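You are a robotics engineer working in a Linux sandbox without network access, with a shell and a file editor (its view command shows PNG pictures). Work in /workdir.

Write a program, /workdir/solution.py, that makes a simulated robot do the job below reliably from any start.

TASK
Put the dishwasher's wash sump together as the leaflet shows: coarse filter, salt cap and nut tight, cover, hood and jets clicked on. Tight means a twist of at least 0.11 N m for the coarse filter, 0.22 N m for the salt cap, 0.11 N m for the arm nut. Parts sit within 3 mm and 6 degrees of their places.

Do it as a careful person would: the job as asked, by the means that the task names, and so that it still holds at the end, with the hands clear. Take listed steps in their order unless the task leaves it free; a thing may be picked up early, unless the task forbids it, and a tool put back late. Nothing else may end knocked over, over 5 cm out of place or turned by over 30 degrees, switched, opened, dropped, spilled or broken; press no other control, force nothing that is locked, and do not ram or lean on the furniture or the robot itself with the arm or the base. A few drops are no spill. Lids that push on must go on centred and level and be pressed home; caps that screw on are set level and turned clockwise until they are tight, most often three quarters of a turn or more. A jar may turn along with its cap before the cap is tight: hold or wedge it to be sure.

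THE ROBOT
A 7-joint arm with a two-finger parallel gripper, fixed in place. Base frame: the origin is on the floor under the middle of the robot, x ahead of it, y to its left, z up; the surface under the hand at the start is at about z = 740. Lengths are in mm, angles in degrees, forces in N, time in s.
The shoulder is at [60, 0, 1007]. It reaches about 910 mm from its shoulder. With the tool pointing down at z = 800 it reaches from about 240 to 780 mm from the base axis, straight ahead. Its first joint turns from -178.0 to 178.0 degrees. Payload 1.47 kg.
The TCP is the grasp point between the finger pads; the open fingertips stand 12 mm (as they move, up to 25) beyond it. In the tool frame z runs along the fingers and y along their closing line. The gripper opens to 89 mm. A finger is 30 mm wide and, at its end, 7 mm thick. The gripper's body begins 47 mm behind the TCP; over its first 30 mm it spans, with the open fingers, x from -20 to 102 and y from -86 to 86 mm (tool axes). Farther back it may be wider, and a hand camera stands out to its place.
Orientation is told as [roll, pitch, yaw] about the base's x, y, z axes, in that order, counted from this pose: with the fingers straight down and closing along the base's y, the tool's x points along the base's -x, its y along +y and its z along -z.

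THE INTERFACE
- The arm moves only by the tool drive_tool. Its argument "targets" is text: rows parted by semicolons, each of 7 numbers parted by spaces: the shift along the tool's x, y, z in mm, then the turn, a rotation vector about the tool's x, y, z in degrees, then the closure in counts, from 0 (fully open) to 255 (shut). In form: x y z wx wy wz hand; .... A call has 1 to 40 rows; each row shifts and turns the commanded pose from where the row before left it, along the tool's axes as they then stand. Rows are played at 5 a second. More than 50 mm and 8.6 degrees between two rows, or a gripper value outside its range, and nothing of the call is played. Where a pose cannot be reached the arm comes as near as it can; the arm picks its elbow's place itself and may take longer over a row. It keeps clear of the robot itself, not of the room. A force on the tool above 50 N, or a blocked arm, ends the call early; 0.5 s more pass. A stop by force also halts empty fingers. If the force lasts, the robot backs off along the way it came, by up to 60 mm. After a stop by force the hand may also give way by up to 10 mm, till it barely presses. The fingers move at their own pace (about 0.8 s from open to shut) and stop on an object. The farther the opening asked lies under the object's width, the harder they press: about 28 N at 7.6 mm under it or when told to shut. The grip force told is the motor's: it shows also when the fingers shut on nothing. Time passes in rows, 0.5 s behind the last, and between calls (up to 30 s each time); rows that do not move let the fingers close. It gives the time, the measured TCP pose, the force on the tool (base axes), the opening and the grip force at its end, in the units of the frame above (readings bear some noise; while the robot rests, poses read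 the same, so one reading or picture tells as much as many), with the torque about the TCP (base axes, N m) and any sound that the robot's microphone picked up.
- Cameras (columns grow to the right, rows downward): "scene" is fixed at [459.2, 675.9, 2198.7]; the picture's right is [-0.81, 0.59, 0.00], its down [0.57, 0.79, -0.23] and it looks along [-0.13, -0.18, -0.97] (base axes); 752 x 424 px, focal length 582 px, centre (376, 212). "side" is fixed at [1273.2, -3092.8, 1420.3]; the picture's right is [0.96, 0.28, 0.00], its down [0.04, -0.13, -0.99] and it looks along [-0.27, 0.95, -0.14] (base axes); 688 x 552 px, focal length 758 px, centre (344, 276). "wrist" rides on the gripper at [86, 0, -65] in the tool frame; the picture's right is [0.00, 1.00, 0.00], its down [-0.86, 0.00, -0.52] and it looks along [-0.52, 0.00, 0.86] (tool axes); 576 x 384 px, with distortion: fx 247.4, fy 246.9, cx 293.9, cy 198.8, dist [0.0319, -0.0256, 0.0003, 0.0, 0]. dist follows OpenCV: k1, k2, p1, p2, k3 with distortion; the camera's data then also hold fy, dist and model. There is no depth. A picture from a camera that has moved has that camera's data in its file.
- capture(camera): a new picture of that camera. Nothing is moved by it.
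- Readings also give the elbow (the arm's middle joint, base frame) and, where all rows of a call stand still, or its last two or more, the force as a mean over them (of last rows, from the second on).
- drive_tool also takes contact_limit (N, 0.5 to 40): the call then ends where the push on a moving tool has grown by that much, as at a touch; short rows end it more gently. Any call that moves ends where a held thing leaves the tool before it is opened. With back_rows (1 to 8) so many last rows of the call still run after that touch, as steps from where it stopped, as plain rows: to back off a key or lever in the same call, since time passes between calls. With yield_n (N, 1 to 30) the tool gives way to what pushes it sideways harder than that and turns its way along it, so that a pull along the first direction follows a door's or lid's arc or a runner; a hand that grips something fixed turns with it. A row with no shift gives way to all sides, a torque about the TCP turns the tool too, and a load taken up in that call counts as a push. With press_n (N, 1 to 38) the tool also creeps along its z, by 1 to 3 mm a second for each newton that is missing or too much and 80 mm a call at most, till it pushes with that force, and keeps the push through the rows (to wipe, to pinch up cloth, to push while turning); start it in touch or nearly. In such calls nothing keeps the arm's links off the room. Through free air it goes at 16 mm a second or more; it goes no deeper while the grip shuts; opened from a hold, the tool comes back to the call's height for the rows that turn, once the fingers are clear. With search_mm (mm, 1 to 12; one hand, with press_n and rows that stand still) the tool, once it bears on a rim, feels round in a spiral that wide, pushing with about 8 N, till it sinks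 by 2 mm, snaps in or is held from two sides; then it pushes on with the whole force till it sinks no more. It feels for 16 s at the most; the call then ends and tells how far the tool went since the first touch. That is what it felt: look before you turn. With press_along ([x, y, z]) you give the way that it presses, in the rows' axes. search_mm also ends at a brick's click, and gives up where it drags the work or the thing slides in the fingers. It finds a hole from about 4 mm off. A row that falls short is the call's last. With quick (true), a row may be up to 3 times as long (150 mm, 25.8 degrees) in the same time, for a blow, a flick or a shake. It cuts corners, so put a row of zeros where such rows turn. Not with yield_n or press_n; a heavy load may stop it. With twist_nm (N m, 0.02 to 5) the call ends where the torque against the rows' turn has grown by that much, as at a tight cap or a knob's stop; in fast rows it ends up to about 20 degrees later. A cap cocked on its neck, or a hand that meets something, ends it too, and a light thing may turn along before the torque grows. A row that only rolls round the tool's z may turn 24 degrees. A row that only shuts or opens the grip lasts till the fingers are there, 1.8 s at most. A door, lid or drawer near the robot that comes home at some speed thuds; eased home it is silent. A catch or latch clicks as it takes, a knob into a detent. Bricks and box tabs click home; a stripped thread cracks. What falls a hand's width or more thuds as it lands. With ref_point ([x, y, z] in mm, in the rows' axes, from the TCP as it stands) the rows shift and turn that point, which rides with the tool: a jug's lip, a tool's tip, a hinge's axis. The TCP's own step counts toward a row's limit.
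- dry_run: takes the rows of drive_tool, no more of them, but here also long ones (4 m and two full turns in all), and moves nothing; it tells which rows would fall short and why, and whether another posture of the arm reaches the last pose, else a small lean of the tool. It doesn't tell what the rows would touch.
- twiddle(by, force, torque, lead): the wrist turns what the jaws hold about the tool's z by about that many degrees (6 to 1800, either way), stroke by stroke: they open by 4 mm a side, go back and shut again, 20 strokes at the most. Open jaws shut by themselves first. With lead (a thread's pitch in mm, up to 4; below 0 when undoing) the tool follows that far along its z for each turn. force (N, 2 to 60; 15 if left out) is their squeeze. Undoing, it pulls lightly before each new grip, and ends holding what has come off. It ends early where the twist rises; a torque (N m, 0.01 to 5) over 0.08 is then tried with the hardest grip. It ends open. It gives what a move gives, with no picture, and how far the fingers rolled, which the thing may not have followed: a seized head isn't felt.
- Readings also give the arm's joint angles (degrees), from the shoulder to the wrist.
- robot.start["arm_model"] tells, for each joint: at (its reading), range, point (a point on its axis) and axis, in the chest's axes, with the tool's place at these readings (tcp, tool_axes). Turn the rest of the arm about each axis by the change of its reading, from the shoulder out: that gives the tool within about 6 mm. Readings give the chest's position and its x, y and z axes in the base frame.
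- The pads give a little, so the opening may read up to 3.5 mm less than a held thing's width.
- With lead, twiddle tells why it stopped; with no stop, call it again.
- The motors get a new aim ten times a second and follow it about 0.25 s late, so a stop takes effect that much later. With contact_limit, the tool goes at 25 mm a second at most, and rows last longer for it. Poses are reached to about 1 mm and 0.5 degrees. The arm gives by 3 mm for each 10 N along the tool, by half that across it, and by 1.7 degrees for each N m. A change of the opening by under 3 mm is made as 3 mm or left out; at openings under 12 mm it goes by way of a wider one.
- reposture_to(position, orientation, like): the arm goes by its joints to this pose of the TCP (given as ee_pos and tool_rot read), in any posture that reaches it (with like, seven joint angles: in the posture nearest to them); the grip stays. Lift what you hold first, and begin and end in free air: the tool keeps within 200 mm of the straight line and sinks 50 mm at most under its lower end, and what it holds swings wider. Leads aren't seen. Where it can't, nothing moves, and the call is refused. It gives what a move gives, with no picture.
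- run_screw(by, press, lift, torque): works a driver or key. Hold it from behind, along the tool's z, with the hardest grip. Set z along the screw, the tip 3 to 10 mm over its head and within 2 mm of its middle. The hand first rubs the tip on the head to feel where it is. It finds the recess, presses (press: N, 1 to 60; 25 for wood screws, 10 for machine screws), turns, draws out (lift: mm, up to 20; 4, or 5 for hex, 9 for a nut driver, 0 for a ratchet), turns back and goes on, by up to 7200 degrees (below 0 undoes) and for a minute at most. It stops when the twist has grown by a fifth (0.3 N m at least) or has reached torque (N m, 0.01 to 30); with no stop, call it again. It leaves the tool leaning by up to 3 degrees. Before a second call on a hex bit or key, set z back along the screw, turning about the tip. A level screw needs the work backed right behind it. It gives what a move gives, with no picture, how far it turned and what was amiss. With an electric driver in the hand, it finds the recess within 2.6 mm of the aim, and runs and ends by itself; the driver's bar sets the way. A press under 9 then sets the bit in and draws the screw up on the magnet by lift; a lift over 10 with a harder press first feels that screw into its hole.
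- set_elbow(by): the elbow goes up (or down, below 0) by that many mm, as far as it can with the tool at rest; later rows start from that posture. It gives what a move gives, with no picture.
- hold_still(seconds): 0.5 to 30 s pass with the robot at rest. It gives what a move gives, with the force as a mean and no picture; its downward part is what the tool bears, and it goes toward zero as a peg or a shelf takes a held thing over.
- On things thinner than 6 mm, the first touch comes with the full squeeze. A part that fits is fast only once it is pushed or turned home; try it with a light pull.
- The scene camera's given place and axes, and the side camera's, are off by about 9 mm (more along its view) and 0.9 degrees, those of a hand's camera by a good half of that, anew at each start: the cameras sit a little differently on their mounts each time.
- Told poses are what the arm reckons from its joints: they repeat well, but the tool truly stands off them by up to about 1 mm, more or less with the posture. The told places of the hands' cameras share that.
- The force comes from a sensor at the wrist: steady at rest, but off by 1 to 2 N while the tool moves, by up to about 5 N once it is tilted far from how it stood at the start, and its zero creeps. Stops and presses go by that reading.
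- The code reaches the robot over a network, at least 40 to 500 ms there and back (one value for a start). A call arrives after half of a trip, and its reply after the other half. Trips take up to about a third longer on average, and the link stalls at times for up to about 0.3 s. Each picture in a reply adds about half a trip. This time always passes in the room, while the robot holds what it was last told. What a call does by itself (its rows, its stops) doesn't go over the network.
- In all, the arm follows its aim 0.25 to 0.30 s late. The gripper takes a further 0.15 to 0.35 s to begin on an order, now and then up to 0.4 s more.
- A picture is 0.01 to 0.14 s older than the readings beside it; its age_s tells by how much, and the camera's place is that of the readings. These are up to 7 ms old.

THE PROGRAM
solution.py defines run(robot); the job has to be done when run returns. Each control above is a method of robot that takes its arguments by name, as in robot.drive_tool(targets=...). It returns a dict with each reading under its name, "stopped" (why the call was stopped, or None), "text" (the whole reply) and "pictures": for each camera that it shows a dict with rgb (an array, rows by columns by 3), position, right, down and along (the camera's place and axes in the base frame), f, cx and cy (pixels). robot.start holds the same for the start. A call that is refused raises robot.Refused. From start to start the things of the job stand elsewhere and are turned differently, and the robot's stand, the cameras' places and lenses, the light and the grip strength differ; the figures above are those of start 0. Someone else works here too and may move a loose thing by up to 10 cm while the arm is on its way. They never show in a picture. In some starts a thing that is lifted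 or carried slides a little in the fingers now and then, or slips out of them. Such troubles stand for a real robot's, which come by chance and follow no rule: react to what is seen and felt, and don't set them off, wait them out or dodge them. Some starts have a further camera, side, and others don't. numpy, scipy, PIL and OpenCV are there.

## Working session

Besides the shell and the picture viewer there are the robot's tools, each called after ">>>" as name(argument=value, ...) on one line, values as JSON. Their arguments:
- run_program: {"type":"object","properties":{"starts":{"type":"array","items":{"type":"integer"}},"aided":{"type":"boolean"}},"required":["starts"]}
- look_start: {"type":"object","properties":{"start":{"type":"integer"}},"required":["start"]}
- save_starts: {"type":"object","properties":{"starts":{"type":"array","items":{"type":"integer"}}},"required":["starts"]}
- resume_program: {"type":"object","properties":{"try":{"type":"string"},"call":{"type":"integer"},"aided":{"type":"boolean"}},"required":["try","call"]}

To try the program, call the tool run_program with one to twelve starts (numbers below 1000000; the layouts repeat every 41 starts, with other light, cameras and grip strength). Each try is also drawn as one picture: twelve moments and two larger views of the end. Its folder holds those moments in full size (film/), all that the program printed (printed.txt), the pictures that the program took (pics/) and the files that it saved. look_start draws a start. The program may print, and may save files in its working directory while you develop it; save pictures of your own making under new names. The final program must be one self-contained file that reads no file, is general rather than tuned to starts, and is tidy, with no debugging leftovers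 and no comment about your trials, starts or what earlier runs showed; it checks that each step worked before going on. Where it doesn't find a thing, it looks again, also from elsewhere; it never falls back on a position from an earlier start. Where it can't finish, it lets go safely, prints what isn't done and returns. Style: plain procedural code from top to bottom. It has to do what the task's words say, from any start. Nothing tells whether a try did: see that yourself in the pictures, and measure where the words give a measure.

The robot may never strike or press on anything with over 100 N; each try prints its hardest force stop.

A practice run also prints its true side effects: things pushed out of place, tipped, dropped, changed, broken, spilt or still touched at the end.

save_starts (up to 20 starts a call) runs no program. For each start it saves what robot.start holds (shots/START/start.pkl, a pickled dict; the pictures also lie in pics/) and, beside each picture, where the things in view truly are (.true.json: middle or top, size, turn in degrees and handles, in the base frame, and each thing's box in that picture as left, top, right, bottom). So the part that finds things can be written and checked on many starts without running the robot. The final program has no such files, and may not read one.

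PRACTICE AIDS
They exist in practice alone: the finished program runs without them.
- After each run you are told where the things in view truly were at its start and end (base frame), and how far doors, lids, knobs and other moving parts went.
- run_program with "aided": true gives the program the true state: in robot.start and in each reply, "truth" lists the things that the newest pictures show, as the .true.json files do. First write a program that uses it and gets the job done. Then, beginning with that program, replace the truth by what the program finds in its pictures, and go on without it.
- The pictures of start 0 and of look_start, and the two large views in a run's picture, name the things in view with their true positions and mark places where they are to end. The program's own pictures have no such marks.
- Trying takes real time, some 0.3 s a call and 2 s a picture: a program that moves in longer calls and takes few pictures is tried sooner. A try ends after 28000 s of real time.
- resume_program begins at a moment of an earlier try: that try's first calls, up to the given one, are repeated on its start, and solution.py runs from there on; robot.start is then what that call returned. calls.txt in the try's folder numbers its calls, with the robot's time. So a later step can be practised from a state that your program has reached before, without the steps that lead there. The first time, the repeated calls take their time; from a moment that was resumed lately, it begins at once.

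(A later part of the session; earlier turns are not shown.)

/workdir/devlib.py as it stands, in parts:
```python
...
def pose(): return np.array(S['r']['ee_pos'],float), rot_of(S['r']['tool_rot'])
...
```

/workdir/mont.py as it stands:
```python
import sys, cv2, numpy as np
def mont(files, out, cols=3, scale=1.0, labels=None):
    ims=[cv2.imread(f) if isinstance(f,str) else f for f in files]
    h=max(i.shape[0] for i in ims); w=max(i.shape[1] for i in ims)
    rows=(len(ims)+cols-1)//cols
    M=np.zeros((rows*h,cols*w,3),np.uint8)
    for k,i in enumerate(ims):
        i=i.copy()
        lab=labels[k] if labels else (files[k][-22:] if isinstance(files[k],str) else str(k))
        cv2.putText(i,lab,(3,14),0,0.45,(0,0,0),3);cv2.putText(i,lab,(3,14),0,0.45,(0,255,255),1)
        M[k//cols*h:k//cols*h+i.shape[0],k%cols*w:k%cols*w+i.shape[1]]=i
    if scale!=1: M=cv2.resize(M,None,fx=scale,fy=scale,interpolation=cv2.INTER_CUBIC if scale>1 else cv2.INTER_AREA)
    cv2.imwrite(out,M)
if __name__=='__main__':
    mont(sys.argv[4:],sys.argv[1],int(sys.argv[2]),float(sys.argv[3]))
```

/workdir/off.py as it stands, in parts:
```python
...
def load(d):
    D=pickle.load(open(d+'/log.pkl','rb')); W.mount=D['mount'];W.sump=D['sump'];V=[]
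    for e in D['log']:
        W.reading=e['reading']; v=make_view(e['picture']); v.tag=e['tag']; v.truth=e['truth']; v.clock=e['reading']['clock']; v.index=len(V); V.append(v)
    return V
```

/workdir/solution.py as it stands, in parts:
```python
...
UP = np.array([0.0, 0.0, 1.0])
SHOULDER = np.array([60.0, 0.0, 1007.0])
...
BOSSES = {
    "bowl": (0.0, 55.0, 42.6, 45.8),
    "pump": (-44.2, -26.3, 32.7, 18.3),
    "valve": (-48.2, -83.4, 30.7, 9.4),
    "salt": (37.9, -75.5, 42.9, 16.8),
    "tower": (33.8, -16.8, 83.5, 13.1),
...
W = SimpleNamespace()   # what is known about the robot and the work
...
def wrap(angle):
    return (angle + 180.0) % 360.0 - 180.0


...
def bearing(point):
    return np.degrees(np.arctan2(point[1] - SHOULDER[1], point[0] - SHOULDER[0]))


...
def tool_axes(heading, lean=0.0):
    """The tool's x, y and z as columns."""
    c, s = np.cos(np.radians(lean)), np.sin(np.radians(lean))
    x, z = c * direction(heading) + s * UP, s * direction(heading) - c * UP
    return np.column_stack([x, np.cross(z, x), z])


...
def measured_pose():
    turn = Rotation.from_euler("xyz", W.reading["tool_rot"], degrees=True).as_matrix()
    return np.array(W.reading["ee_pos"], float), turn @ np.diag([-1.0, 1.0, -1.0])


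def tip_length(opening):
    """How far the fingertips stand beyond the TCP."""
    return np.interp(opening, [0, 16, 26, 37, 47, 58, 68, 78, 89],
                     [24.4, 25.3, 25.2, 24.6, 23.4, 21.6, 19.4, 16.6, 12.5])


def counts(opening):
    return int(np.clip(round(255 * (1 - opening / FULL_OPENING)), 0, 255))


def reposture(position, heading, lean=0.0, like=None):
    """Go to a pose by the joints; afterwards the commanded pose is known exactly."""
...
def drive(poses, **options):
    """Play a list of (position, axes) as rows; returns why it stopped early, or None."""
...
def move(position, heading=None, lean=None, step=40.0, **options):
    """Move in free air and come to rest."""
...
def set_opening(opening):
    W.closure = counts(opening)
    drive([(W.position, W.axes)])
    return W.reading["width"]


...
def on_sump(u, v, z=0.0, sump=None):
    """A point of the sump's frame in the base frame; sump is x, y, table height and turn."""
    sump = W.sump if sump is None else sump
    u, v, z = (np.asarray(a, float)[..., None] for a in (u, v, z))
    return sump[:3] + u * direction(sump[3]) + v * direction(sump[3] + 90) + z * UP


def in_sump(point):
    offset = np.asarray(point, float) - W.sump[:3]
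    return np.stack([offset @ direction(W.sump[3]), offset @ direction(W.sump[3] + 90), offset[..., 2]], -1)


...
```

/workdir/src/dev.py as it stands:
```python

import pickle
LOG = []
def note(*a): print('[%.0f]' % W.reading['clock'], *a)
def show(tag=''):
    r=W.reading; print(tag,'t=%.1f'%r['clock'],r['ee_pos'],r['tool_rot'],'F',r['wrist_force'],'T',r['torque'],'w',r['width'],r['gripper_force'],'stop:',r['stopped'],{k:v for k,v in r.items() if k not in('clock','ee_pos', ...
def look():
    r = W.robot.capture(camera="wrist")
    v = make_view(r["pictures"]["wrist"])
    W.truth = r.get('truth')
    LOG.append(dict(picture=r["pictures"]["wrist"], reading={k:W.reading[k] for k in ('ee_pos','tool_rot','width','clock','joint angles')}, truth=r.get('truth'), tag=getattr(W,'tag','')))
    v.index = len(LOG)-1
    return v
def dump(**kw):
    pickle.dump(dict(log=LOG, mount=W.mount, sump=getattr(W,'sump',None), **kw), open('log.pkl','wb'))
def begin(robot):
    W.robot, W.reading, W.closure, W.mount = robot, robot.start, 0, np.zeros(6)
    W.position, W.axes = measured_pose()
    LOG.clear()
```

View /workdir/v/a.png

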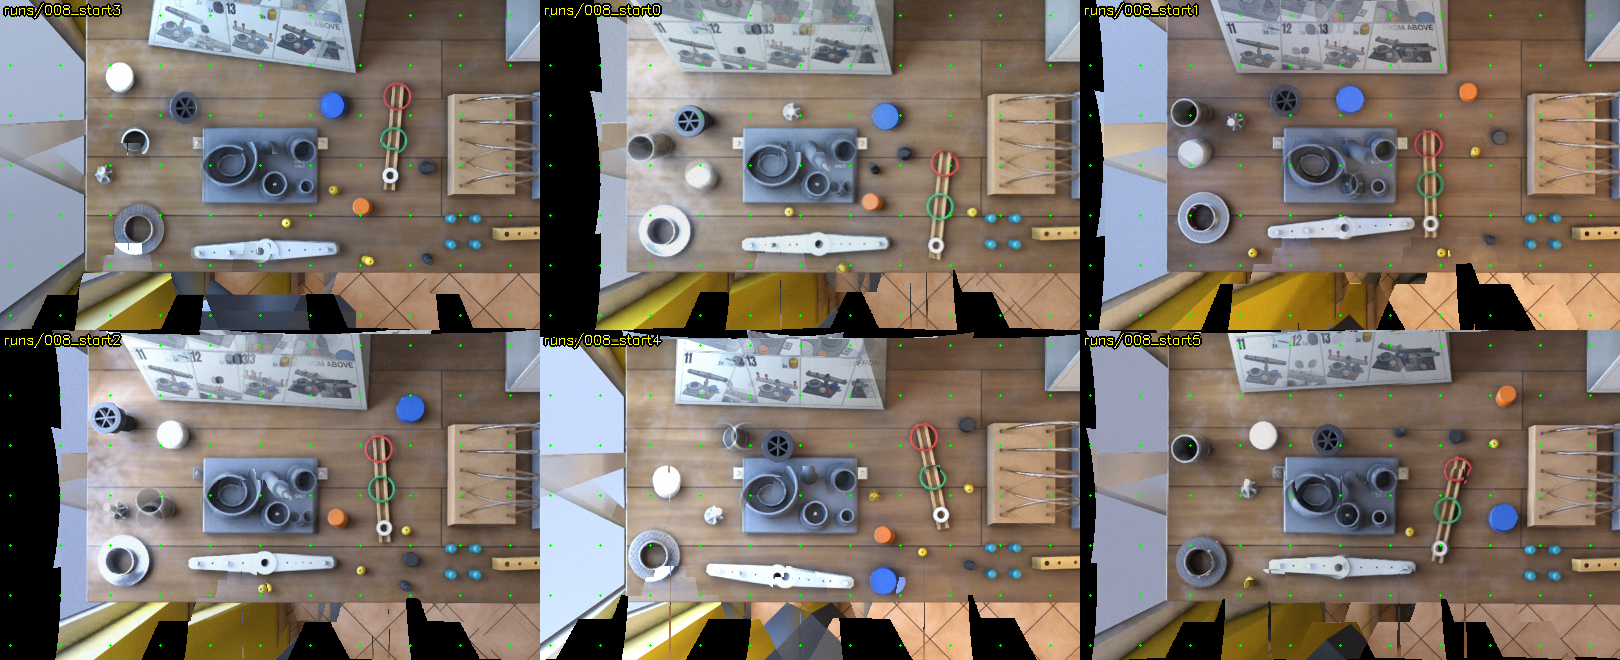

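```bash
cd /workdir && ls shots/3/pics; python -c "
import json;print(json.dumps(json.load(open('shots/3/pics/000_scene.true.json')))[:1500])"; ls runs/005_start3; cat runs/005_start3/printed.txt | head -40
```

```text
000_scene.json
000_scene.png
000_scene.true.json
000_side.json
000_side.png
000_side.true.json
000_wrist.json
000_wrist.png
000_wrist.true.json
{"time_s": 0.0, "things": [{"name": "fine filter", "centre": [505.0, 311.0, 763.0], "size": [47.0, 47.0, 46.0], "yaw": -55.0, "tilt": 0, "foot_top_z": [740.0, 786.0], "box": [378, 215, 385, 224]}, {"name": "filter plate", "centre": [326.0, 304.0, 749.0], "size": [98.0, 98.0, 19.0], "yaw": -65.0, "tilt": 0, "foot_top_z": [740.0, 759.0], "box": [348, 222, 364, 229]}, {"name": "pump impeller", "centre": [432.0, 370.0, 757.0], "size": [33.0, 33.0, 34.0], "yaw": -79.0, "tilt": 0, "foot_top_z": [740.0, 774.0]}, {"name": "pump seal", "centre": [590.0, -213.0, 751.0], "size": [53.0, 53.0, 4.0], "yaw": -95.0, "tilt": 0, "foot_top_z": [749.0, 753.0]}, {"name": "check valve", "centre": [270.0, -271.0, 756.0], "size": [18.0, 18.0, 32.0], "yaw": -31.0, "tilt": 0, "foot_top_z": [740.0, 772.0]}, {"name": "salt seal", "centre": [506.0, -206.0, 751.0], "size": [51.0, 51.0, 4.0], "yaw": -95.0, "tilt": 0, "foot_top_z": [749.0, 753.0]}, {"name": "bearing ring", "centre": [431.0, -200.0, 751.0], "size": [29.0, 29.0, 4.0], "yaw": -95.0, "tilt": 0, "foot_top_z": [749.0, 753.0]}, {"name": "spray arm", "centre": [286.0, 47.0, 752.0], "size": [292.0, 43.0, 24.0], "yaw": -88.0, "tilt": 0, "foot_top_z": [740.0, 764.0], "box": [353, 230, 372, 251]}, {"name": "coarse filter", "centre": [565.0, 226.0, 764.0], "size": [53.0, 53.0, 48.0], "yaw": -146.0, "tilt": 0, "foot_top_z": [740.0, 788.0], "box": [391, 218, 399, 227]}, {"name": "pump cover",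 "centre": [624.0, 340.0, 753.0], "size": [52.0, 52.0, 26.0], "y
calls.txt
film
film.png
log.pkl
pics
printed.txt
solution.py
[429.  65. 929.] t=1.9 [429.0, 64.5, 929.1] [-0.2, 0.0, -20.0] F [-0.5, 0.1, 0.1] T [-0.01, -0.07, 0.01] w 88.7 0.0 stop: None {"joints allow a turn about the tool's z of": [320.0, -70.0]}
[67.4, -26.6, -53.1, 138.5, -24.4, 60.7, -130.0]
[405.  74. 902.] t=3.5 [404.6, 73.9, 902.0] [0.3, -14.9, -20.2] F [-0.4, 0.1, 0.2] T [-0.01, -0.04, 0.01] w 88.7 0.0 stop: None {"joints allow a turn about the tool's z of": [330.0, -80.0]}
[56.3, -33.4, -40.3, 154.9, -42.6, 47.5, -112.5]
[448.  88. 929.] t=6.0 [449.0, 88.6, 929.4] [-0.2, -0.1, -60.0] F [-0.3, 0.2, -0.1] T [-0.03, -0.04, 0.0] w 88.7 0.1 stop: None {"joints allow a turn about the tool's z of": [280.0, -110.0]}
[61.3, -15.7, -46.0, 134.6, -13.6, 57.4, -96.2]
[435. 110. 902.] t=7.7 [434.8, 110.1, 901.6] [0.2, -14.8, -60.1] F [-0.3, 0.0, 0.0] T [0.0, -0.04, 0.01] w 88.7 0.1 stop: None {"joints allow a turn about the tool's z of": [260.0, -120.0]}
[59.5, -13.7, -35.3, 140.8, -28.9, 52.5, -76.9]
[478.  93. 929.] t=10.1 [477.3, 91.9, 928.5] [0.2, -0.3, -99.8] F [-0.4, 0.1, -0.1] T [-0.03, -0.06, 0.0] w 88.7 0.0 stop: None {"joints allow a turn about the tool's z of": [240.0, -150.0]}
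[54.7, -7.3, -41.0, 129.6, -6.3, 56.0, -62.7]
[482. 119. 902.] t=11.7 [482.0, 119.1, 902.4] [0.2, -14.9, -100.2] F [-0.4, -0.1, -0.2] T [0.01, -0.06, 0.01] w 88.7 0.1 stop: None {"joints allow a turn about the tool's z of": [280.0, -120.0]}
[57.5, 5.1, -36.5, 122.7, -11.1, 61.3, -52.9]
[503.  78. 929.] t=14.2 [503.6, 77.6, 929.2] [-0.3, -0.3, -139.9] F [-0.6, 0.1, -0.1] T [-0.01, -0.08, 0.0] w 88.7 0.1 stop: None {"joints allow a turn about the tool's z of": [200.0, -140.0]}
[50.8, -1.2, -40.7, 124.4, -0.8, 56.9, -29.5]
[460.  42. 920.] t=16.0 [459.6, 42.3, 920.4] [0.3, 20.1, -139.9] F [-0.1, 0.4, 0.0] T [-0.05, -0.01, -0.01] w 88.7 0.1 stop: None {"joints allow a turn about the tool's z of": [230.0, -180.0]}
[47.1, -27.7, -46.4, 150.5, -13.6, 33.6, -28.3]
[513.  50. 929.] t=18.5 [513.8, 49.6, 928.7] [0.0, 0.0, 179.8] F [-0.3, 0.4, 0.0] T [-0.04, -0.04, 0.0] w 88.7 0.0 stop: None {"joints allow a turn about the tool's z of": [160.0, -180.0]}
[46.6, -0.1, -40.4, 123.6, 0.0, 56.5, 6.4]
[457.  50. 920.] t=20.4 [456.6, 50.6, 919.8] [-0.1, 19.9, -179.8] F [-0.1, 0.1, -0.2] T [-0.01, -0.01, 0.0] w 88.7 0.0 stop: None {"joints allow a turn about the tool's z of": [210.0, -230.0]}
[38.9, -25.2, -32.2, 152.7, -29.7, 32.1, 29.8]
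[503.  22. 929.] t=22.8 [504.1, 22.1, 929.1] [-0.1, 0.1, 139.8] F [-0.6, 0.2, -0.1] T [-0.03, -0.08, 0.0] w 88.7 0.0 stop: None {"joints allow a turn about the tool's z of": [130.0, -220.0]}
[39.6, -3.0, -36.3, 126.2, -2.1, 56.0, 44.7]
[460.  58. 920.] t=24.7 [459.3, 57.6, 919.9] [0.1, 19.7, 140.1] F [-0.3, 0.0, -0.1] T [0.01, -0.03, 0.01] w 88.7 0.1 stop: None {"joints allow a turn about the tool's z of": [100.0, -270.0]}
[37.2, -17.4, -22.0, 145.2, -33.3, 44.4, 78.2]
[478.   7. 929.] t=27.1 [478.0, 7.5, 929.2] [0.1, 0.2, 100.3] F [-0.2, 0.1, 0.0] T [-0.01, -0.02, 0.0] w 88.7 0.1 stop: None {"joints allow a turn about the tool's z of": [90.0, -300.0]}
[32.9, -8.4, -30.8, 131.3, -5.4, 56.1, 85.1]
[482. -19. 902.] t=28.7 [481.6, -19.1, 902.2] [-0.2, -15.0, 99.7] F [-0.3, 0.5, 0.0] T [-0.07, -0.05, -0.01] w 88.7 0.1 stop: None {"joints allow a turn about the tool's z of": [110.0, -230.0]}
[30.2, -1.2, -39.3, 129.2, 16.0, 57.5, 62.0]
[448.  12. 929.] t=31.2 [448.7, 12.4, 929.5] [0.0, -0.2, 60.1] F [-0.3, 0.2, -0.1] T [-0.02, -0.06, 0.01] w 88.7 0.0 stop: None {"joints allow a turn about the tool's z of": [50.0, -340.0]}
[30.2, -14.6, -27.1, 137.0, -7.8, 56.2, 128.1]
[435. -10. 902.] t=32.8 [434.9, -9.8, 901.9] [-0.2, -14.9, 60.3] F [-0.2, 0.4, 0.1] T [-0.06, -0.02, -0.01] w 88.7 0.1 stop: None {"joints allow a turn about the tool's z of": [70.0, -340.0]}
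[29.2, -21.3, -36.7, 148.4, 1.5, 42.8, 112.5]
filter plate t=47.2 [333.9, 305.2, 811.8] [-0.1, 0.1, 12.9] F [0.0, 0.1, 0.0] T [-0.01, 0.0, 0.0] w 88.7 0.0 stop: None {"joints allow a turn about the tool's z of": [310.0, -80.0]}
pump impeller t=52.2 [439.4, 371.6, 820.2] [-0.1, 0.1, 10.6] F [-0.4, 0.4, 0.4] T [-0.06, -0.06, 0.01] w 88.7 0.1 stop: None {"joints allow a turn about the tool's z of": [290.0, -70.0]}
fine filter t=57.1 [513.2, 311.1, 826.2] [-0.1, -0.1, 1.7] F [-0.2, -0.2, -0.1] T [0.02, -0.03, 0.01] w 88.7 0.1 stop: None {"joints allow a turn about the tool's z of": [300.0, -70.0]}
pump cover t=62.1 [632.6, 339.4, 817.0] [0.2, -0.1, -1.3] F [-0.1, 0.2, 0.1] T [-0.02, -0.01, 0.0] w 88.7 0.0 stop: None {"joints allow a turn about the tool's z of": [290.0, -50.0]}
coarse filter t=66.8 [573.4, 224.5, 827.4] [0.0, 0.2, -8.6] F [-0.4, 0.1, 0.1] T [0.0, -0.06, 0.0] w 88.7 0.1 stop: None {"joints allow a turn about the tool's z of": [310.0, -60.0]}
salt cap t=73.6 [580.0, -91.9, 813.3] [-0.1, 0.0, -38.3] F [-0.2, 0.4, 0.2] T [-0.05, -0.01, 0.0] w 88.7 0.1 stop: None {"joints allow a turn about the tool's z of": [320.0, -60.0]}
pump seal t=79.5 [595.3, -219.7, 814.2] [0.1, 0.1, -49.9] F [0.0, 0.4, 0.0] T [-0.06, 0.0, 0.0] w 88.7 0.1 stop: None {"joints allow a turn about the tool's z of": [320.0, -60.0]}
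salt seal t=84.2 [510.7, -212.6, 814.2] [0.0, 0.1, -52.1] F [0.0, 0.5, 0.0] T [-0.08, 0.0, 0.0] w 88.7 0.0 stop: None {"joints allow a turn about the tool's z of": [320.0, -60.0]}
```

```bash
cd /workdir && ls runs/005_start3/pics | tr '\n' ' '; python - <<'E'
import glob,cv2
from mont import mont
f=sorted(glob.glob('runs/005_start3/pics/*wrist.png'))
print(len(f))
ims=[cv2.imread(x)[60:330,150:430] for x in f[17:]]
mont(ims,'v/a.png',6,1.15)
mont([cv2.imread(x) for x in (f[1],f[2],f[8],f[12])],'v/b.png',2,1.5)
E
```

```text
000_scene.json 000_scene.png 000_side.json 000_side.png 000_wrist.json 000_wrist.png 002_wrist.json 002_wrist.png 004_wrist.json 004_wrist.png 007_wrist.json 007_wrist.png 009_wrist.json 009_wrist.png 011_wrist.json 011_wrist.png 014_wrist.json 014_wrist.png 016_wrist.json 016_wrist.png 018_wrist.json 018_wrist.png 021_wrist.json 021_wrist.png 023_wrist.json 023_wrist.png 025_wrist.json 025_wrist.png 028_wrist.json 028_wrist.png 030_wrist.json 030_wrist.png 032_wrist.json 032_wrist.png 035_wrist.json 035_wrist.png 037_wrist.json 037_wrist.png 045_wrist.json 045_wrist.png 050_wrist.json 050_wrist.png 055_wrist.json 055_wrist.png 060_wrist.json 060_wrist.png 064_wrist.json 064_wrist.png 069_wrist.json 069_wrist.png 075_wrist.json 075_wrist.png 079_wrist.json 079_wrist.png 084_wrist.json 084_wrist.png 089_wrist.json 089_wrist.png 094_wrist.json 094_wrist.png 099_wrist.json 099_wrist.png 104_wrist.json 104_wrist.png 109_wrist.json 109_wrist.png 31
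```

View /workdir/v/a.png

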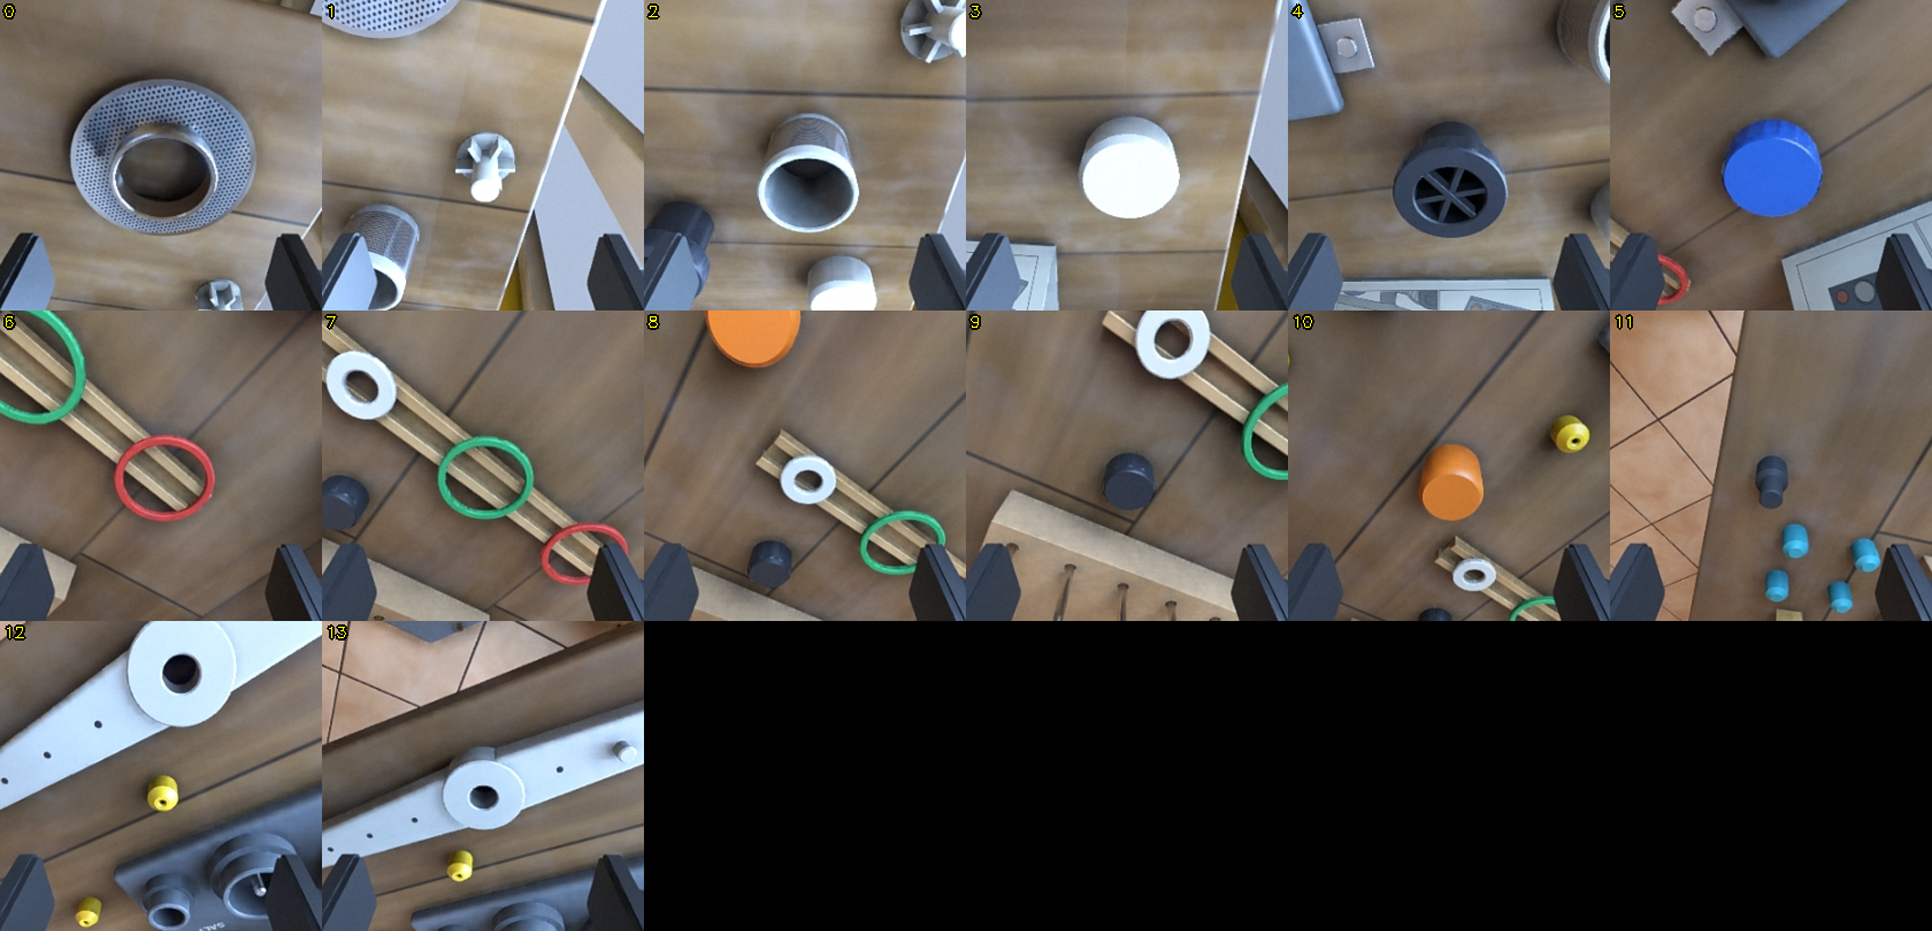

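View /workdir/v/b.png

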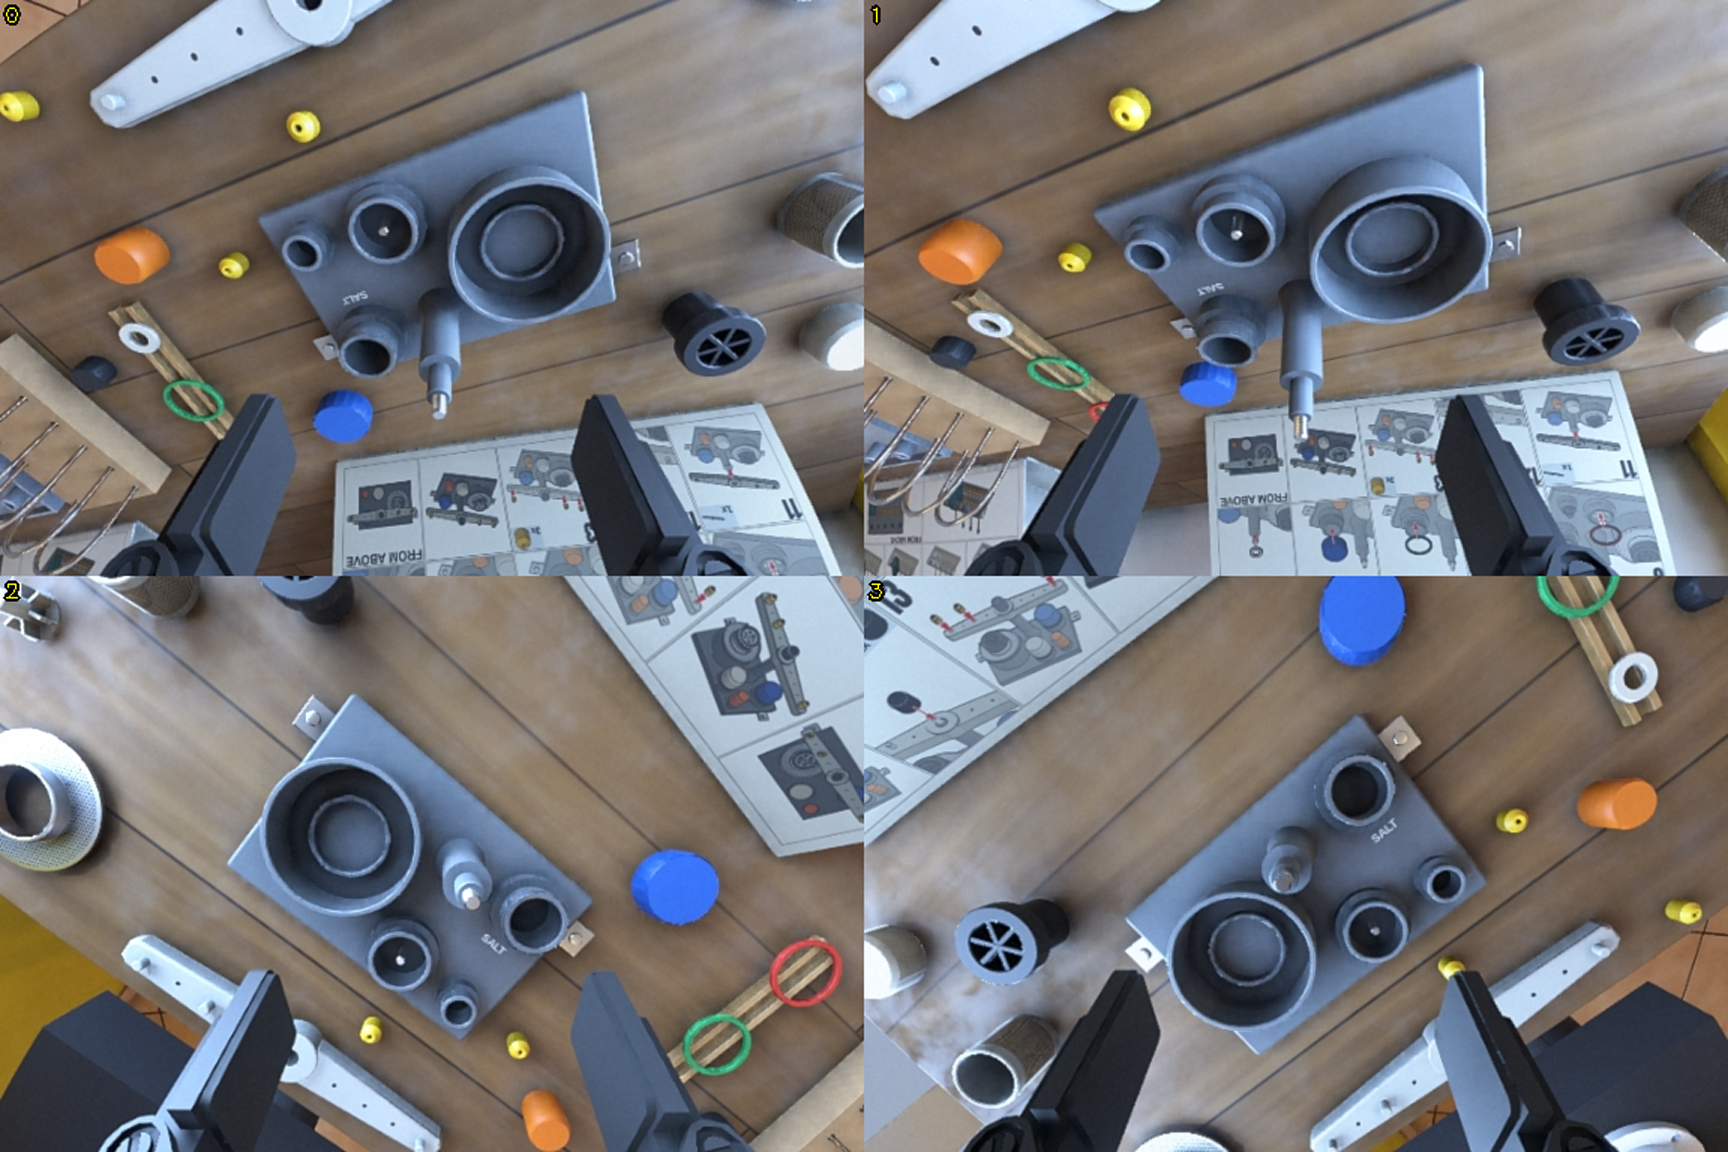

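```bash
cd /workdir && python - <<'E'
import pickle,json
D=pickle.load(open('runs/008_start3/log.pkl','rb'));print(D['sump'].round(2).tolist(),D['mount'].round(3).tolist())
T=json.load(open('shots/3/pics/000_scene.true.json'))['things']
for t in T: print(t['name'],t['centre'],t['yaw'],{k:v for k,v in t.items() if k not in('name','centre','yaw','size','tilt','foot_top_z','box')})
print(type(D['log'][0]['truth']), str(D['log'][0]['truth'])[:400])
S=pickle.load(open('shots/3/start.pkl','rb')); print(S['arm_model'])
E
```

```text
[453.57, 59.82, 740.05, 0.33] [0.181, 0.17, 0.234, 2.851, -6.064, -5.397]
fine filter [505.0, 311.0, 763.0] -55.0 {}
filter plate [326.0, 304.0, 749.0] -65.0 {}
pump impeller [432.0, 370.0, 757.0] -79.0 {}
pump seal [590.0, -213.0, 751.0] -95.0 {}
check valve [270.0, -271.0, 756.0] -31.0 {}
salt seal [506.0, -206.0, 751.0] -95.0 {}
bearing ring [431.0, -200.0, 751.0] -95.0 {}
spray arm [286.0, 47.0, 752.0] -88.0 {}
coarse filter [565.0, 226.0, 764.0] -146.0 {}
pump cover [624.0, 340.0, 753.0] 133.0 {}
valve hood [370.0, -147.0, 754.0] -148.0 {}
salt cap [573.0, -87.0, 750.0] -105.0 {}
arm nut [449.0, -271.0, 749.0] 22.0 {}
spray jet [338.0, 9.0, 748.0] 106.0 {}
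spray jet [265.0, -150.0, 748.0] -167.0 {}
spray jet [403.0, -89.0, 748.0] -168.0 {}
<class 'list'> [{'name': 'fine filter', 'centre': [505.0, 311.0, 763.0], 'size': [47.0, 47.0, 46.0], 'yaw': -55.0, 'tilt': 0, 'foot_top_z': [740.0, 786.0]}, {'name': 'filter plate', 'centre': [326.0, 304.0, 749.0], 'size': [98.0, 98.0, 19.0], 'yaw': -65.0, 'tilt': 0, 'foot_top_z': [740.0, 759.0]}, {'name': 'pump impeller', 'centre': [432.0, 370.0, 757.0], 'size': [33.0, 33.0, 34.0], 'yaw': -79.0, 'tilt': 0, 'foo
{'at': [72.38, -35.17, -35.28, 112.36, -19.62, 97.08, -140.32], 'range': [[-175.0, 175.0], [-116.0, 118.0], [-175.0, 175.0], [-3.0, 181.0], [-175.0, 175.0], [-95.0, 178.0], [-175.0, 175.0]], 'point': [[60.0, 0.0, 0.0], [60.0, 0.0, 0.0], [8.9, -160.8, 239.5], [48.4, -136.6, 264.2], [319.2, 55.2, 379.1], [319.2, 55.2, 379.1], [377.6, 103.9, 282.1]], 'axis': [[0.0, 0.0, 1.0], [-0.9531, 0.3028, 0.0], [-0.1744, -0.549, 0.8175], [-0.6351, 0.6971, 0.3326], [0.7622, 0.6354, 0.1239], [-0.6402, 0.7682, -0.0006], [0.0009, 0.0, -1.0]], 'slides': [False, False, False, False, False, False, False], 'tcp': [377.8, 103.9, 132.3], 'tool_axes': [[-1.0, -0.0023, -0.0009], [-0.0023, 1.0, 0.0], [0.0009, 0.0, -1.0]]}
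```

View /workdir/runs/008_start3/film.png

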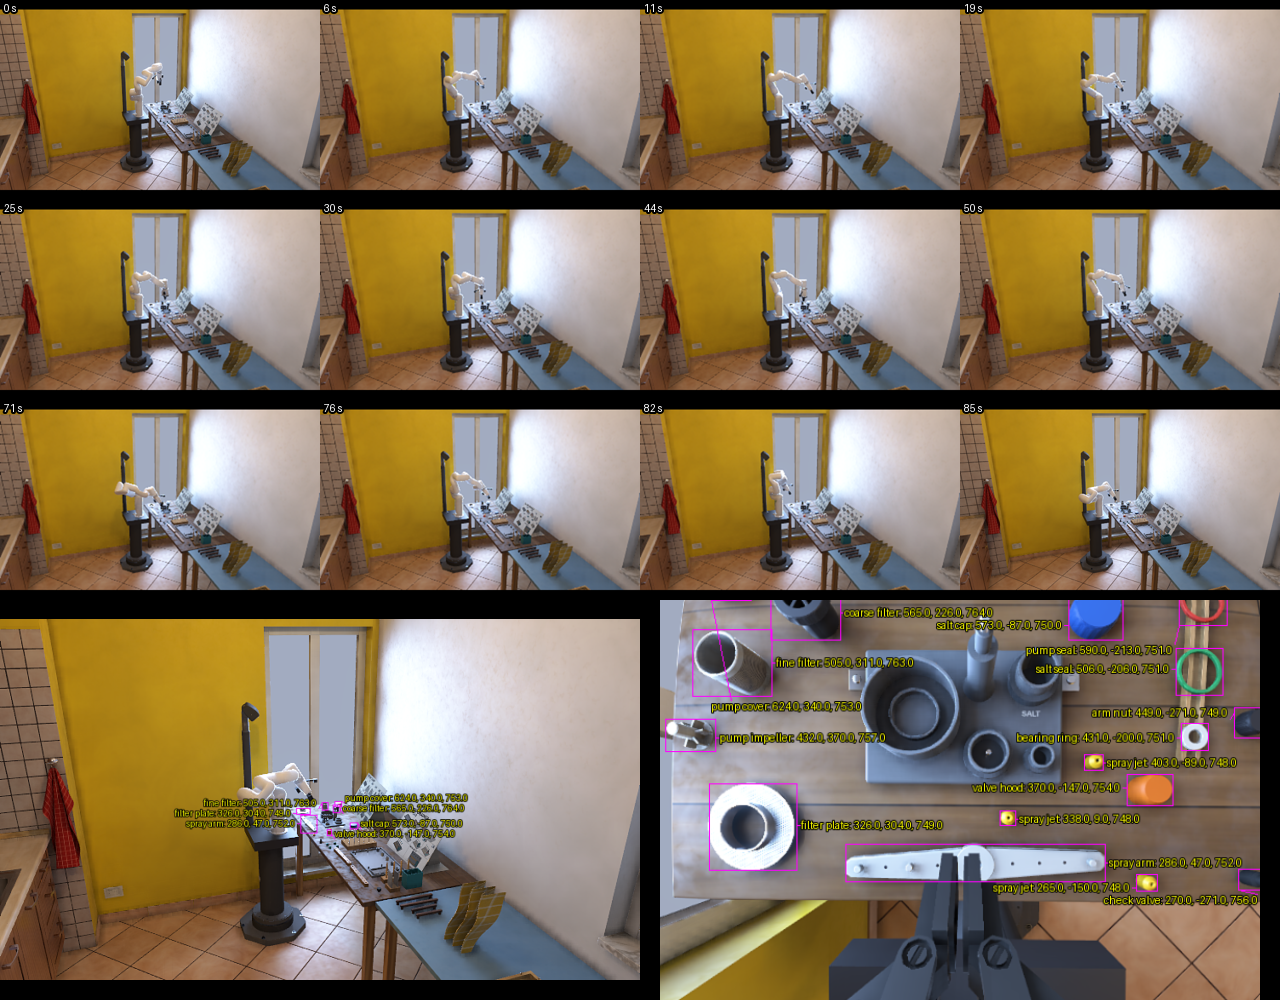

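```bash
cd /workdir && cat > src/e_plan.py <<'E'
# ---------------------------------------------------------------- keeping clear of things

def column(centre, radius, top):
    """Points on the side and the top of an upright cylinder that stands on the table."""
    angles = np.linspace(0, 2 * np.pi, max(8, int(radius)), endpoint=False)
    ring = np.column_stack([np.cos(angles), np.sin(angles), 0 * angles])
    foot = np.array([centre[0], centre[1], W.sump[2]])
    side = [foot + radius * ring + z * UP for z in np.arange(top, 0, -10.0)]
    return np.concatenate(side + [foot + radius / 2 * ring[::2] + top * UP])


def block(u0, u1, v0, v1, top, spacing=10.0):
    """Points on a block that stands on the table, square to the sump."""
    u, v, z = np.meshgrid(*(np.linspace(a, b, int(abs(b - a) / spacing) + 2) for a, b in ((u0, u1), (v0, v1), (0, top))))
    skin = (u == u0) | (u == u1) | (v == v0) | (v == v1) | (z == top)
    return on_sump(u[skin], v[skin], z[skin])


def sump_points():
    shapes = [("bowl", 50, 43), ("pump", 27, 33), ("valve", 14, 31), ("salt", 27, 43),
              ("tower", 13.5, 84), ("tower", 7, 105), ("tower", 4.5, 118)]
    return np.concatenate([block(-73, 73, -108, 108, 12), block(33, 57, -132, 132, 8)]
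                          + [column(on_sump(*BOSSES[name][:2]), radius, top) for name, radius, top in shapes])


def hand_boxes(opening):
    """The hand as boxes in the tool's frame, on the +y side: lowest and highest corners."""
    y, tip = opening / 2, tip_length(opening)
    return np.array([[[-15.5, y, tip - 41], [15.5, y + 7.5, tip]],
                     [[-9, y, tip - 41], [9, y + 14, tip - 9]],
                     [[-17, y, tip - 60], [17, y + 24, tip - 41]],
                     [[-20, 0, -77], [20, y + 42, tip - 55]],
                     [[-20, 0, -110], [102, 52, -47]],
                     [[-48, 0, -260], [48, 62, -77]]])


def clearance(points, position, axes, openings):
    """The least distance between the hand, at any of these openings, and the points."""
    local = (points - position) @ axes
    local[:, 1] = abs(local[:, 1])
    boxes = np.concatenate([hand_boxes(opening) for opening in openings])
    outside = np.maximum(boxes[:, None, 0] - local, local - boxes[:, None, 1])
    return (np.linalg.norm(np.maximum(outside, 0), axis=2) + np.minimum(outside.max(2), 0)).min(initial=99.0)


def reach_margin(position, axes):
    """By how much the arm could still stretch with the tool in this pose."""
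    offset = position - 247 * axes[:, 2] - SHOULDER
    along = offset @ axes[:, 2]
    return 649 - np.hypot(along, np.linalg.norm(offset - along * axes[:, 2]) - 76)
E
cat > x1.py <<'E'
def setup3(robot):
    begin(robot)
    W.sump=np.array([453.57, 59.82, 740.05, 0.1]); W.mount=np.array([0.181, 0.17, 0.234, 2.851, -6.064, -5.397])
    W.closure=counts(robot.start['width']+1)
TR={'fine filter':(505,311,47,46),'filter plate':(326,304,98,19),'pump impeller':(432,370,33,34),'pump seal':(590,-213,53,13),'check valve':(270,-271,18,32),
'salt seal':(506,-206,51,13),'bearing ring':(431,-200,29,13),'spray arm':(286,47,43,24),'coarse filter':(565,226,53,48),'pump cover':(624,340,52,26),'valve hood':(370,-147,33,29),
'salt cap':(573,-87,52,20),'arm nut':(449,-271,28,18),'j1':(338,9,15,16),'j2':(265,-150,15,16),'j3':(403,-89,15,16)}
def tcp_for(xy,tipz,w): return np.array([xy[0],xy[1],W.sump[2]+tipz+tip_length(w)])
def best_heading(name,p,ops,extra=[]):
    pts=[sump_points()]+[column(t[:2],t[2]/2,t[3]) for n,t in TR.items() if n!=name]+extra
    pts+=[column((286-0.035*d*-1,47-d),15,24) for d in range(-135,136,15)] if 'spray arm' in TR and name!='spray arm' else []
    pts+=[block(-58,142,-510,-375,111),block(190,300,-190,290,150,20)]
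    pts=np.concatenate(pts); pts=pts[np.linalg.norm(pts[:,:2]-p[:2],axis=1)<140]
    hs=bearing(p)+np.arange(-150,151,10)
    c=[min(clearance(pts,p,tool_axes(h),ops),12)-abs(h-bearing(p))/100 for h in hs]
    note(name,'heading',hs[np.argmax(c)].round(),'clear',np.max(c).round(1))
    return hs[np.argmax(c)]
def hover(p,h,z=200):
    move([*W.position[:2],max(W.position[2],740+z)]); move([p[0],p[1],740+z],h,0); reposture([p[0],p[1],740+z],h,0,like=[bearing(p),0,0,110,0,70,-wrap(h-bearing(p))])
def pick(name,tipz,w,margin=14,close=0,h=None):
    p=tcp_for(TR[name],tipz,w)
    if h is None: h=best_heading(name,p,[w,w+margin])
    W.closure=counts(w+margin); hover(p,h)
    move(p+25*UP); s=move(p,step=5,contact_limit=5)
    W.tag=name+' before'; look()
    set_opening(close); drive([(W.position,W.axes)]*2); show('grip '+name)
    move(p+25*UP,step=8); move([*p[:2],940]); W.tag=name+' held'; look(); 
    TR.pop(name); W.below=p[2]-W.sump[2]
def feel(bottom_from,bottom_to,fmax=6,step=1.0):
    move([*W.position[:2],W.sump[2]+bottom_from+W.below],step=15)
    W.reading=W.robot.hold_still(seconds=0.5); f0=np.array(W.reading['wrist_force']); W.tag='over'; look(); out=[]
    z=bottom_from
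    while z>bottom_to:
        z-=step; drive([(np.array([*W.position[:2],W.sump[2]+z+W.below]),W.axes)]*2)
        f=np.array(W.reading['wrist_force'])-f0
        out.append('%.1f:%s'%(W.reading['ee_pos'][2]-W.sump[2]-W.below,','.join('%.0f'%x for x in f[:2])+',%.1f'%f[2]))
        if 'heard' in W.reading['text'] or 'sound' in W.reading['text']: out.append(W.reading['text'][-200:])
        if abs(f[2])>fmax or W.reading['stopped']: break
    print(' '.join(out),W.reading['stopped'])
def release(w):
    set_opening(w); move(W.position+30*UP,step=10); move([*W.position[:2],900]); W.tag='after'; look()
def tr(*names):
    for t in W.truth or []:
        if t['name'] in names: print('   truth',t['name'],in_sump(t['centre']).round(1),t['foot_top_z'],'tilt',t['tilt'],'yaw',t['yaw'])
def over(boss,h):
    p=on_sump(*BOSSES[boss][:2]); hover(p,h+W.sump[3])
E
cat > e6.py <<'E'
def run(robot):
    setup3(robot)
    try:
        reposture([430,60,1000],0,0,like=[0,0,0,110,0,70,0])
        pick('fine filter',30,47); over('bowl',115); feel(28,0,step=2); release(58); tr('fine filter')
        pick('filter plate',7,52); over('bowl',115); feel(60,30,step=2); release(64); tr('filter plate','fine filter')
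        pick('coarse filter',38,53); over('bowl',115); feel(64,10,step=2); show(); print(W.reading['text'])
        W.reading=robot.twiddle(by=400,force=15,torque=0.15,lead=3); show('twiddle'); print(W.reading['text'])
        W.position,W.axes=measured_pose(); W.closure=counts(W.reading['width'])
        release(70); tr('coarse filter','filter plate','fine filter')
    finally: dump()
E
cat src/[a-e]_*.py src/dev.py x1.py e6.py > solution.py
```

```text
(no output)
```

>>> run_program(starts=[3], aided=true)

```text
start 3: the program ran to its end; ended at 171 s after 107 calls; force stops 0; side effects: none; picture: runs/009_start3/film.png
truly, at the start (base frame, mm): fine filter middle [505.0, 311.0, 763.0], turned -55.0 degrees; filter plate middle [326.0, 304.0, 749.0], turned -65.0 degrees; pump impeller middle [432.0, 370.0, 757.0], turned -79.0 degrees; pump seal middle [590.0, -213.0, 751.0], turned -95.0 degrees; check valve middle [270.0, -271.0, 756.0], turned -31.0 degrees; salt seal middle [506.0, -206.0, 751.0], turned -95.0 degrees; bearing ring middle [431.0, -200.0, 751.0], turned -95.0 degrees; spray arm middle [286.0, 47.0, 752.0], turned -88.0 degrees; coarse filter middle [565.0, 226.0, 764.0], turned -146.0 degrees; pump cover middle [624.0, 340.0, 753.0], turned 133.0 degrees; valve hood middle [370.0, -147.0, 754.0], turned -148.0 degrees; salt cap middle [573.0, -87.0, 750.0], turned -105.0 degrees; arm nut middle [449.0, -271.0, 749.0], turned 22.0 degrees; spray jet middle [338.0, 9.0, 748.0], turned 106.0 degrees; spray jet middle [265.0, -150.0, 748.0], turned -167.0 degrees; spray jet middle [403.0, -89.0, 748.0], turned -168.0 degrees
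truly, at the end (base frame, mm): fine filter middle [454.0, 114.0, 775.0], turned 25.0 degrees; filter plate middle [454.0, 114.0, 788.0], turned 1.0 degrees; pump impeller middle [432.0, 370.0, 757.0], turned -79.0 degrees; check valve middle [270.0, -271.0, 756.0], turned -31.0 degrees; bearing ring middle [431.0, -200.0, 751.0], turned -95.0 degrees; spray arm middle [286.0, 47.0, 752.0], turned -88.0 degrees; coarse filter middle [453.0, 114.0, 786.0], turned 174.0 degrees; pump cover middle [624.0, 340.0, 753.0], turned 133.0 degrees; valve hood middle [370.0, -147.0, 754.0], turned -148.0 degrees; salt cap middle [573.0, -87.0, 750.0], turned -105.0 degrees; spray jet middle [338.0, 9.0, 748.0], turned 106.0 degrees; spray jet middle [265.0, -150.0, 748.0], turned -167.0 degrees; spray jet middle [403.0, -89.0, 748.0], turned -168.0 degrees; sump leaflet middle [760.0, 65.0, 873.0], turned -97.0 degrees; ring rest middle [511.0, -206.0, 744.0], turned -95.0 degrees

[46] filter plate heading 49.0 clear 12.0
grip filter plate t=59.3 [326.3, 304.3, 770.2] [0.1, 0.1, -131.2] F [-0.6, 0.6, 3.0] T [-0.1, -0.12, 0.0] w 55.1 27.4 stop: None {'mean force': [-0.66, 0.58, 2.88]}
57.6:0,0,-0.1 56.4:-0,-0,-0.1 54.1:0,-0,-0.3 52.0:0,-0,-0.4 49.7:0,-0,-0.3 47.7:0,-0,-0.2 46.6:-0,-0,-0.3 43.9:0,-0,-0.4 42.1:-0,-0,-0.2 39.8:-0,-0,-0.2 39.5:0,-0,1.9 39.6:-3,-3,9.7 None
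   truth fine filter [ 0.5 54.2 35. ] [752.0, 798.0] tilt 0 yaw 25.0
   truth filter plate [ 0.5 54.2 48. ] [779.0, 798.0] tilt 0 yaw 1.0
[91] coarse filter heading 164.0 clear 10.6
grip coarse filter t=103.2 [565.5, 226.1, 800.7] [-0.1, 0.1, -16.0] F [-0.1, -0.1, 0.4] T [0.01, -0.02, 0.01] w 53.6 27.2 stop: None {'mean force': [-0.12, -0.05, 0.31]}
61.3:-0,0,-0.1 60.3:-0,0,-0.1 57.9:0,0,-0.2 55.8:-0,0,-0.2 53.6:-0,0,-0.3 51.7:0,-0,-0.3 49.5:0,0,-0.5 48.3:0,-0,-0.3 45.9:0,0,-0.2 43.3:-0,0,-0.3 42.3:-0,-0,-0.3 40.1:-0,0,-0.1 38.2:-0,0,-0.1 36.1:-0,0,-0.2 33.8:-0,-0,0.0 31.9:-0,-0,-0.2 29.9:0,0,-0.1 27.7:0,0,-0.2 26.7:-2,-2,2.9 26.7:-5,-3,7.9 None
 t=138.2 [453.6, 114.1, 827.2] [0.0, 0.0, -64.9] F [-5.2, -3.1, 7.9] T [-0.02, 0.04, 0.0] w 53.6 27.1 stop: None {}
clock: 138.2
ee_pos: [453.6, 114.1, 827.2]
tool_rot: [0.0, 0.0, -64.9]
wrist_force: [-5.2, -3.1, 7.9]
torque: [-0.02, 0.04, 0.0]
width: 53.6
gripper_force: 27.1
joint angles: [17.2, 2.1, -1.0, 140.3, 0.0, 37.6, -98.9]
elbow: [121.1, 18.0, 1297.9]
joints allow a turn about the tool's z of: [270.0, -70.0]
chest position: [-0.3, 0.0, 1007.0]
chest axes: [[1.0, 0.0, 0.0002], [0.0, 1.0, 0.0001], [-0.0002, -0.0001, 1.0]]
twiddle t=166.5 [453.1, 114.7, 824.4] [0.0, 0.1, 176.4] F [0.0, 0.3, 0.1] T [-0.04, 0.0, 0.0] w 67.3 0.0 stop: the twist at the wrist rose to the torque asked for {'mean force': [-0.04, 0.44, 0.09], 'fingers rolled': 350.0, 'strokes': 4}
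clock: 166.5
ee_pos: [453.1, 114.7, 824.4]
tool_rot: [0.0, 0.1, 176.4]
wrist_force: [0.0, 0.3, 0.1]
mean force: [-0.04, 0.44, 0.09]
torque: [-0.04, 0.0, 0.0]
width: 67.3
gripper_force: 0.0
joint angles: [16.2, 2.4, 0.1, 140.5, -0.1, 37.0, 20.1]
elbow: [121.8, 18.0, 1298.1]
chest position: [-0.1, 0.1, 1007.0]
chest axes: [[1.0, 0.0, 0.0], [0.0, 1.0, 0.0], [0.0, 0.0, 1.0]]
fingers rolled: 350.0
strokes: 4
stopped: the twist at the wrist rose to the torque asked for
   truth fine filter [ 0.5 54.2 35. ] [752.0, 798.0] tilt 0 yaw 25.0
   truth filter plate [ 0.5 54.2 48. ] [779.0, 798.0] tilt 0 yaw 1.0
   truth coarse filter [-0.5 54.2 46. ] [762.0, 810.0] tilt 0 yaw 174.0
```

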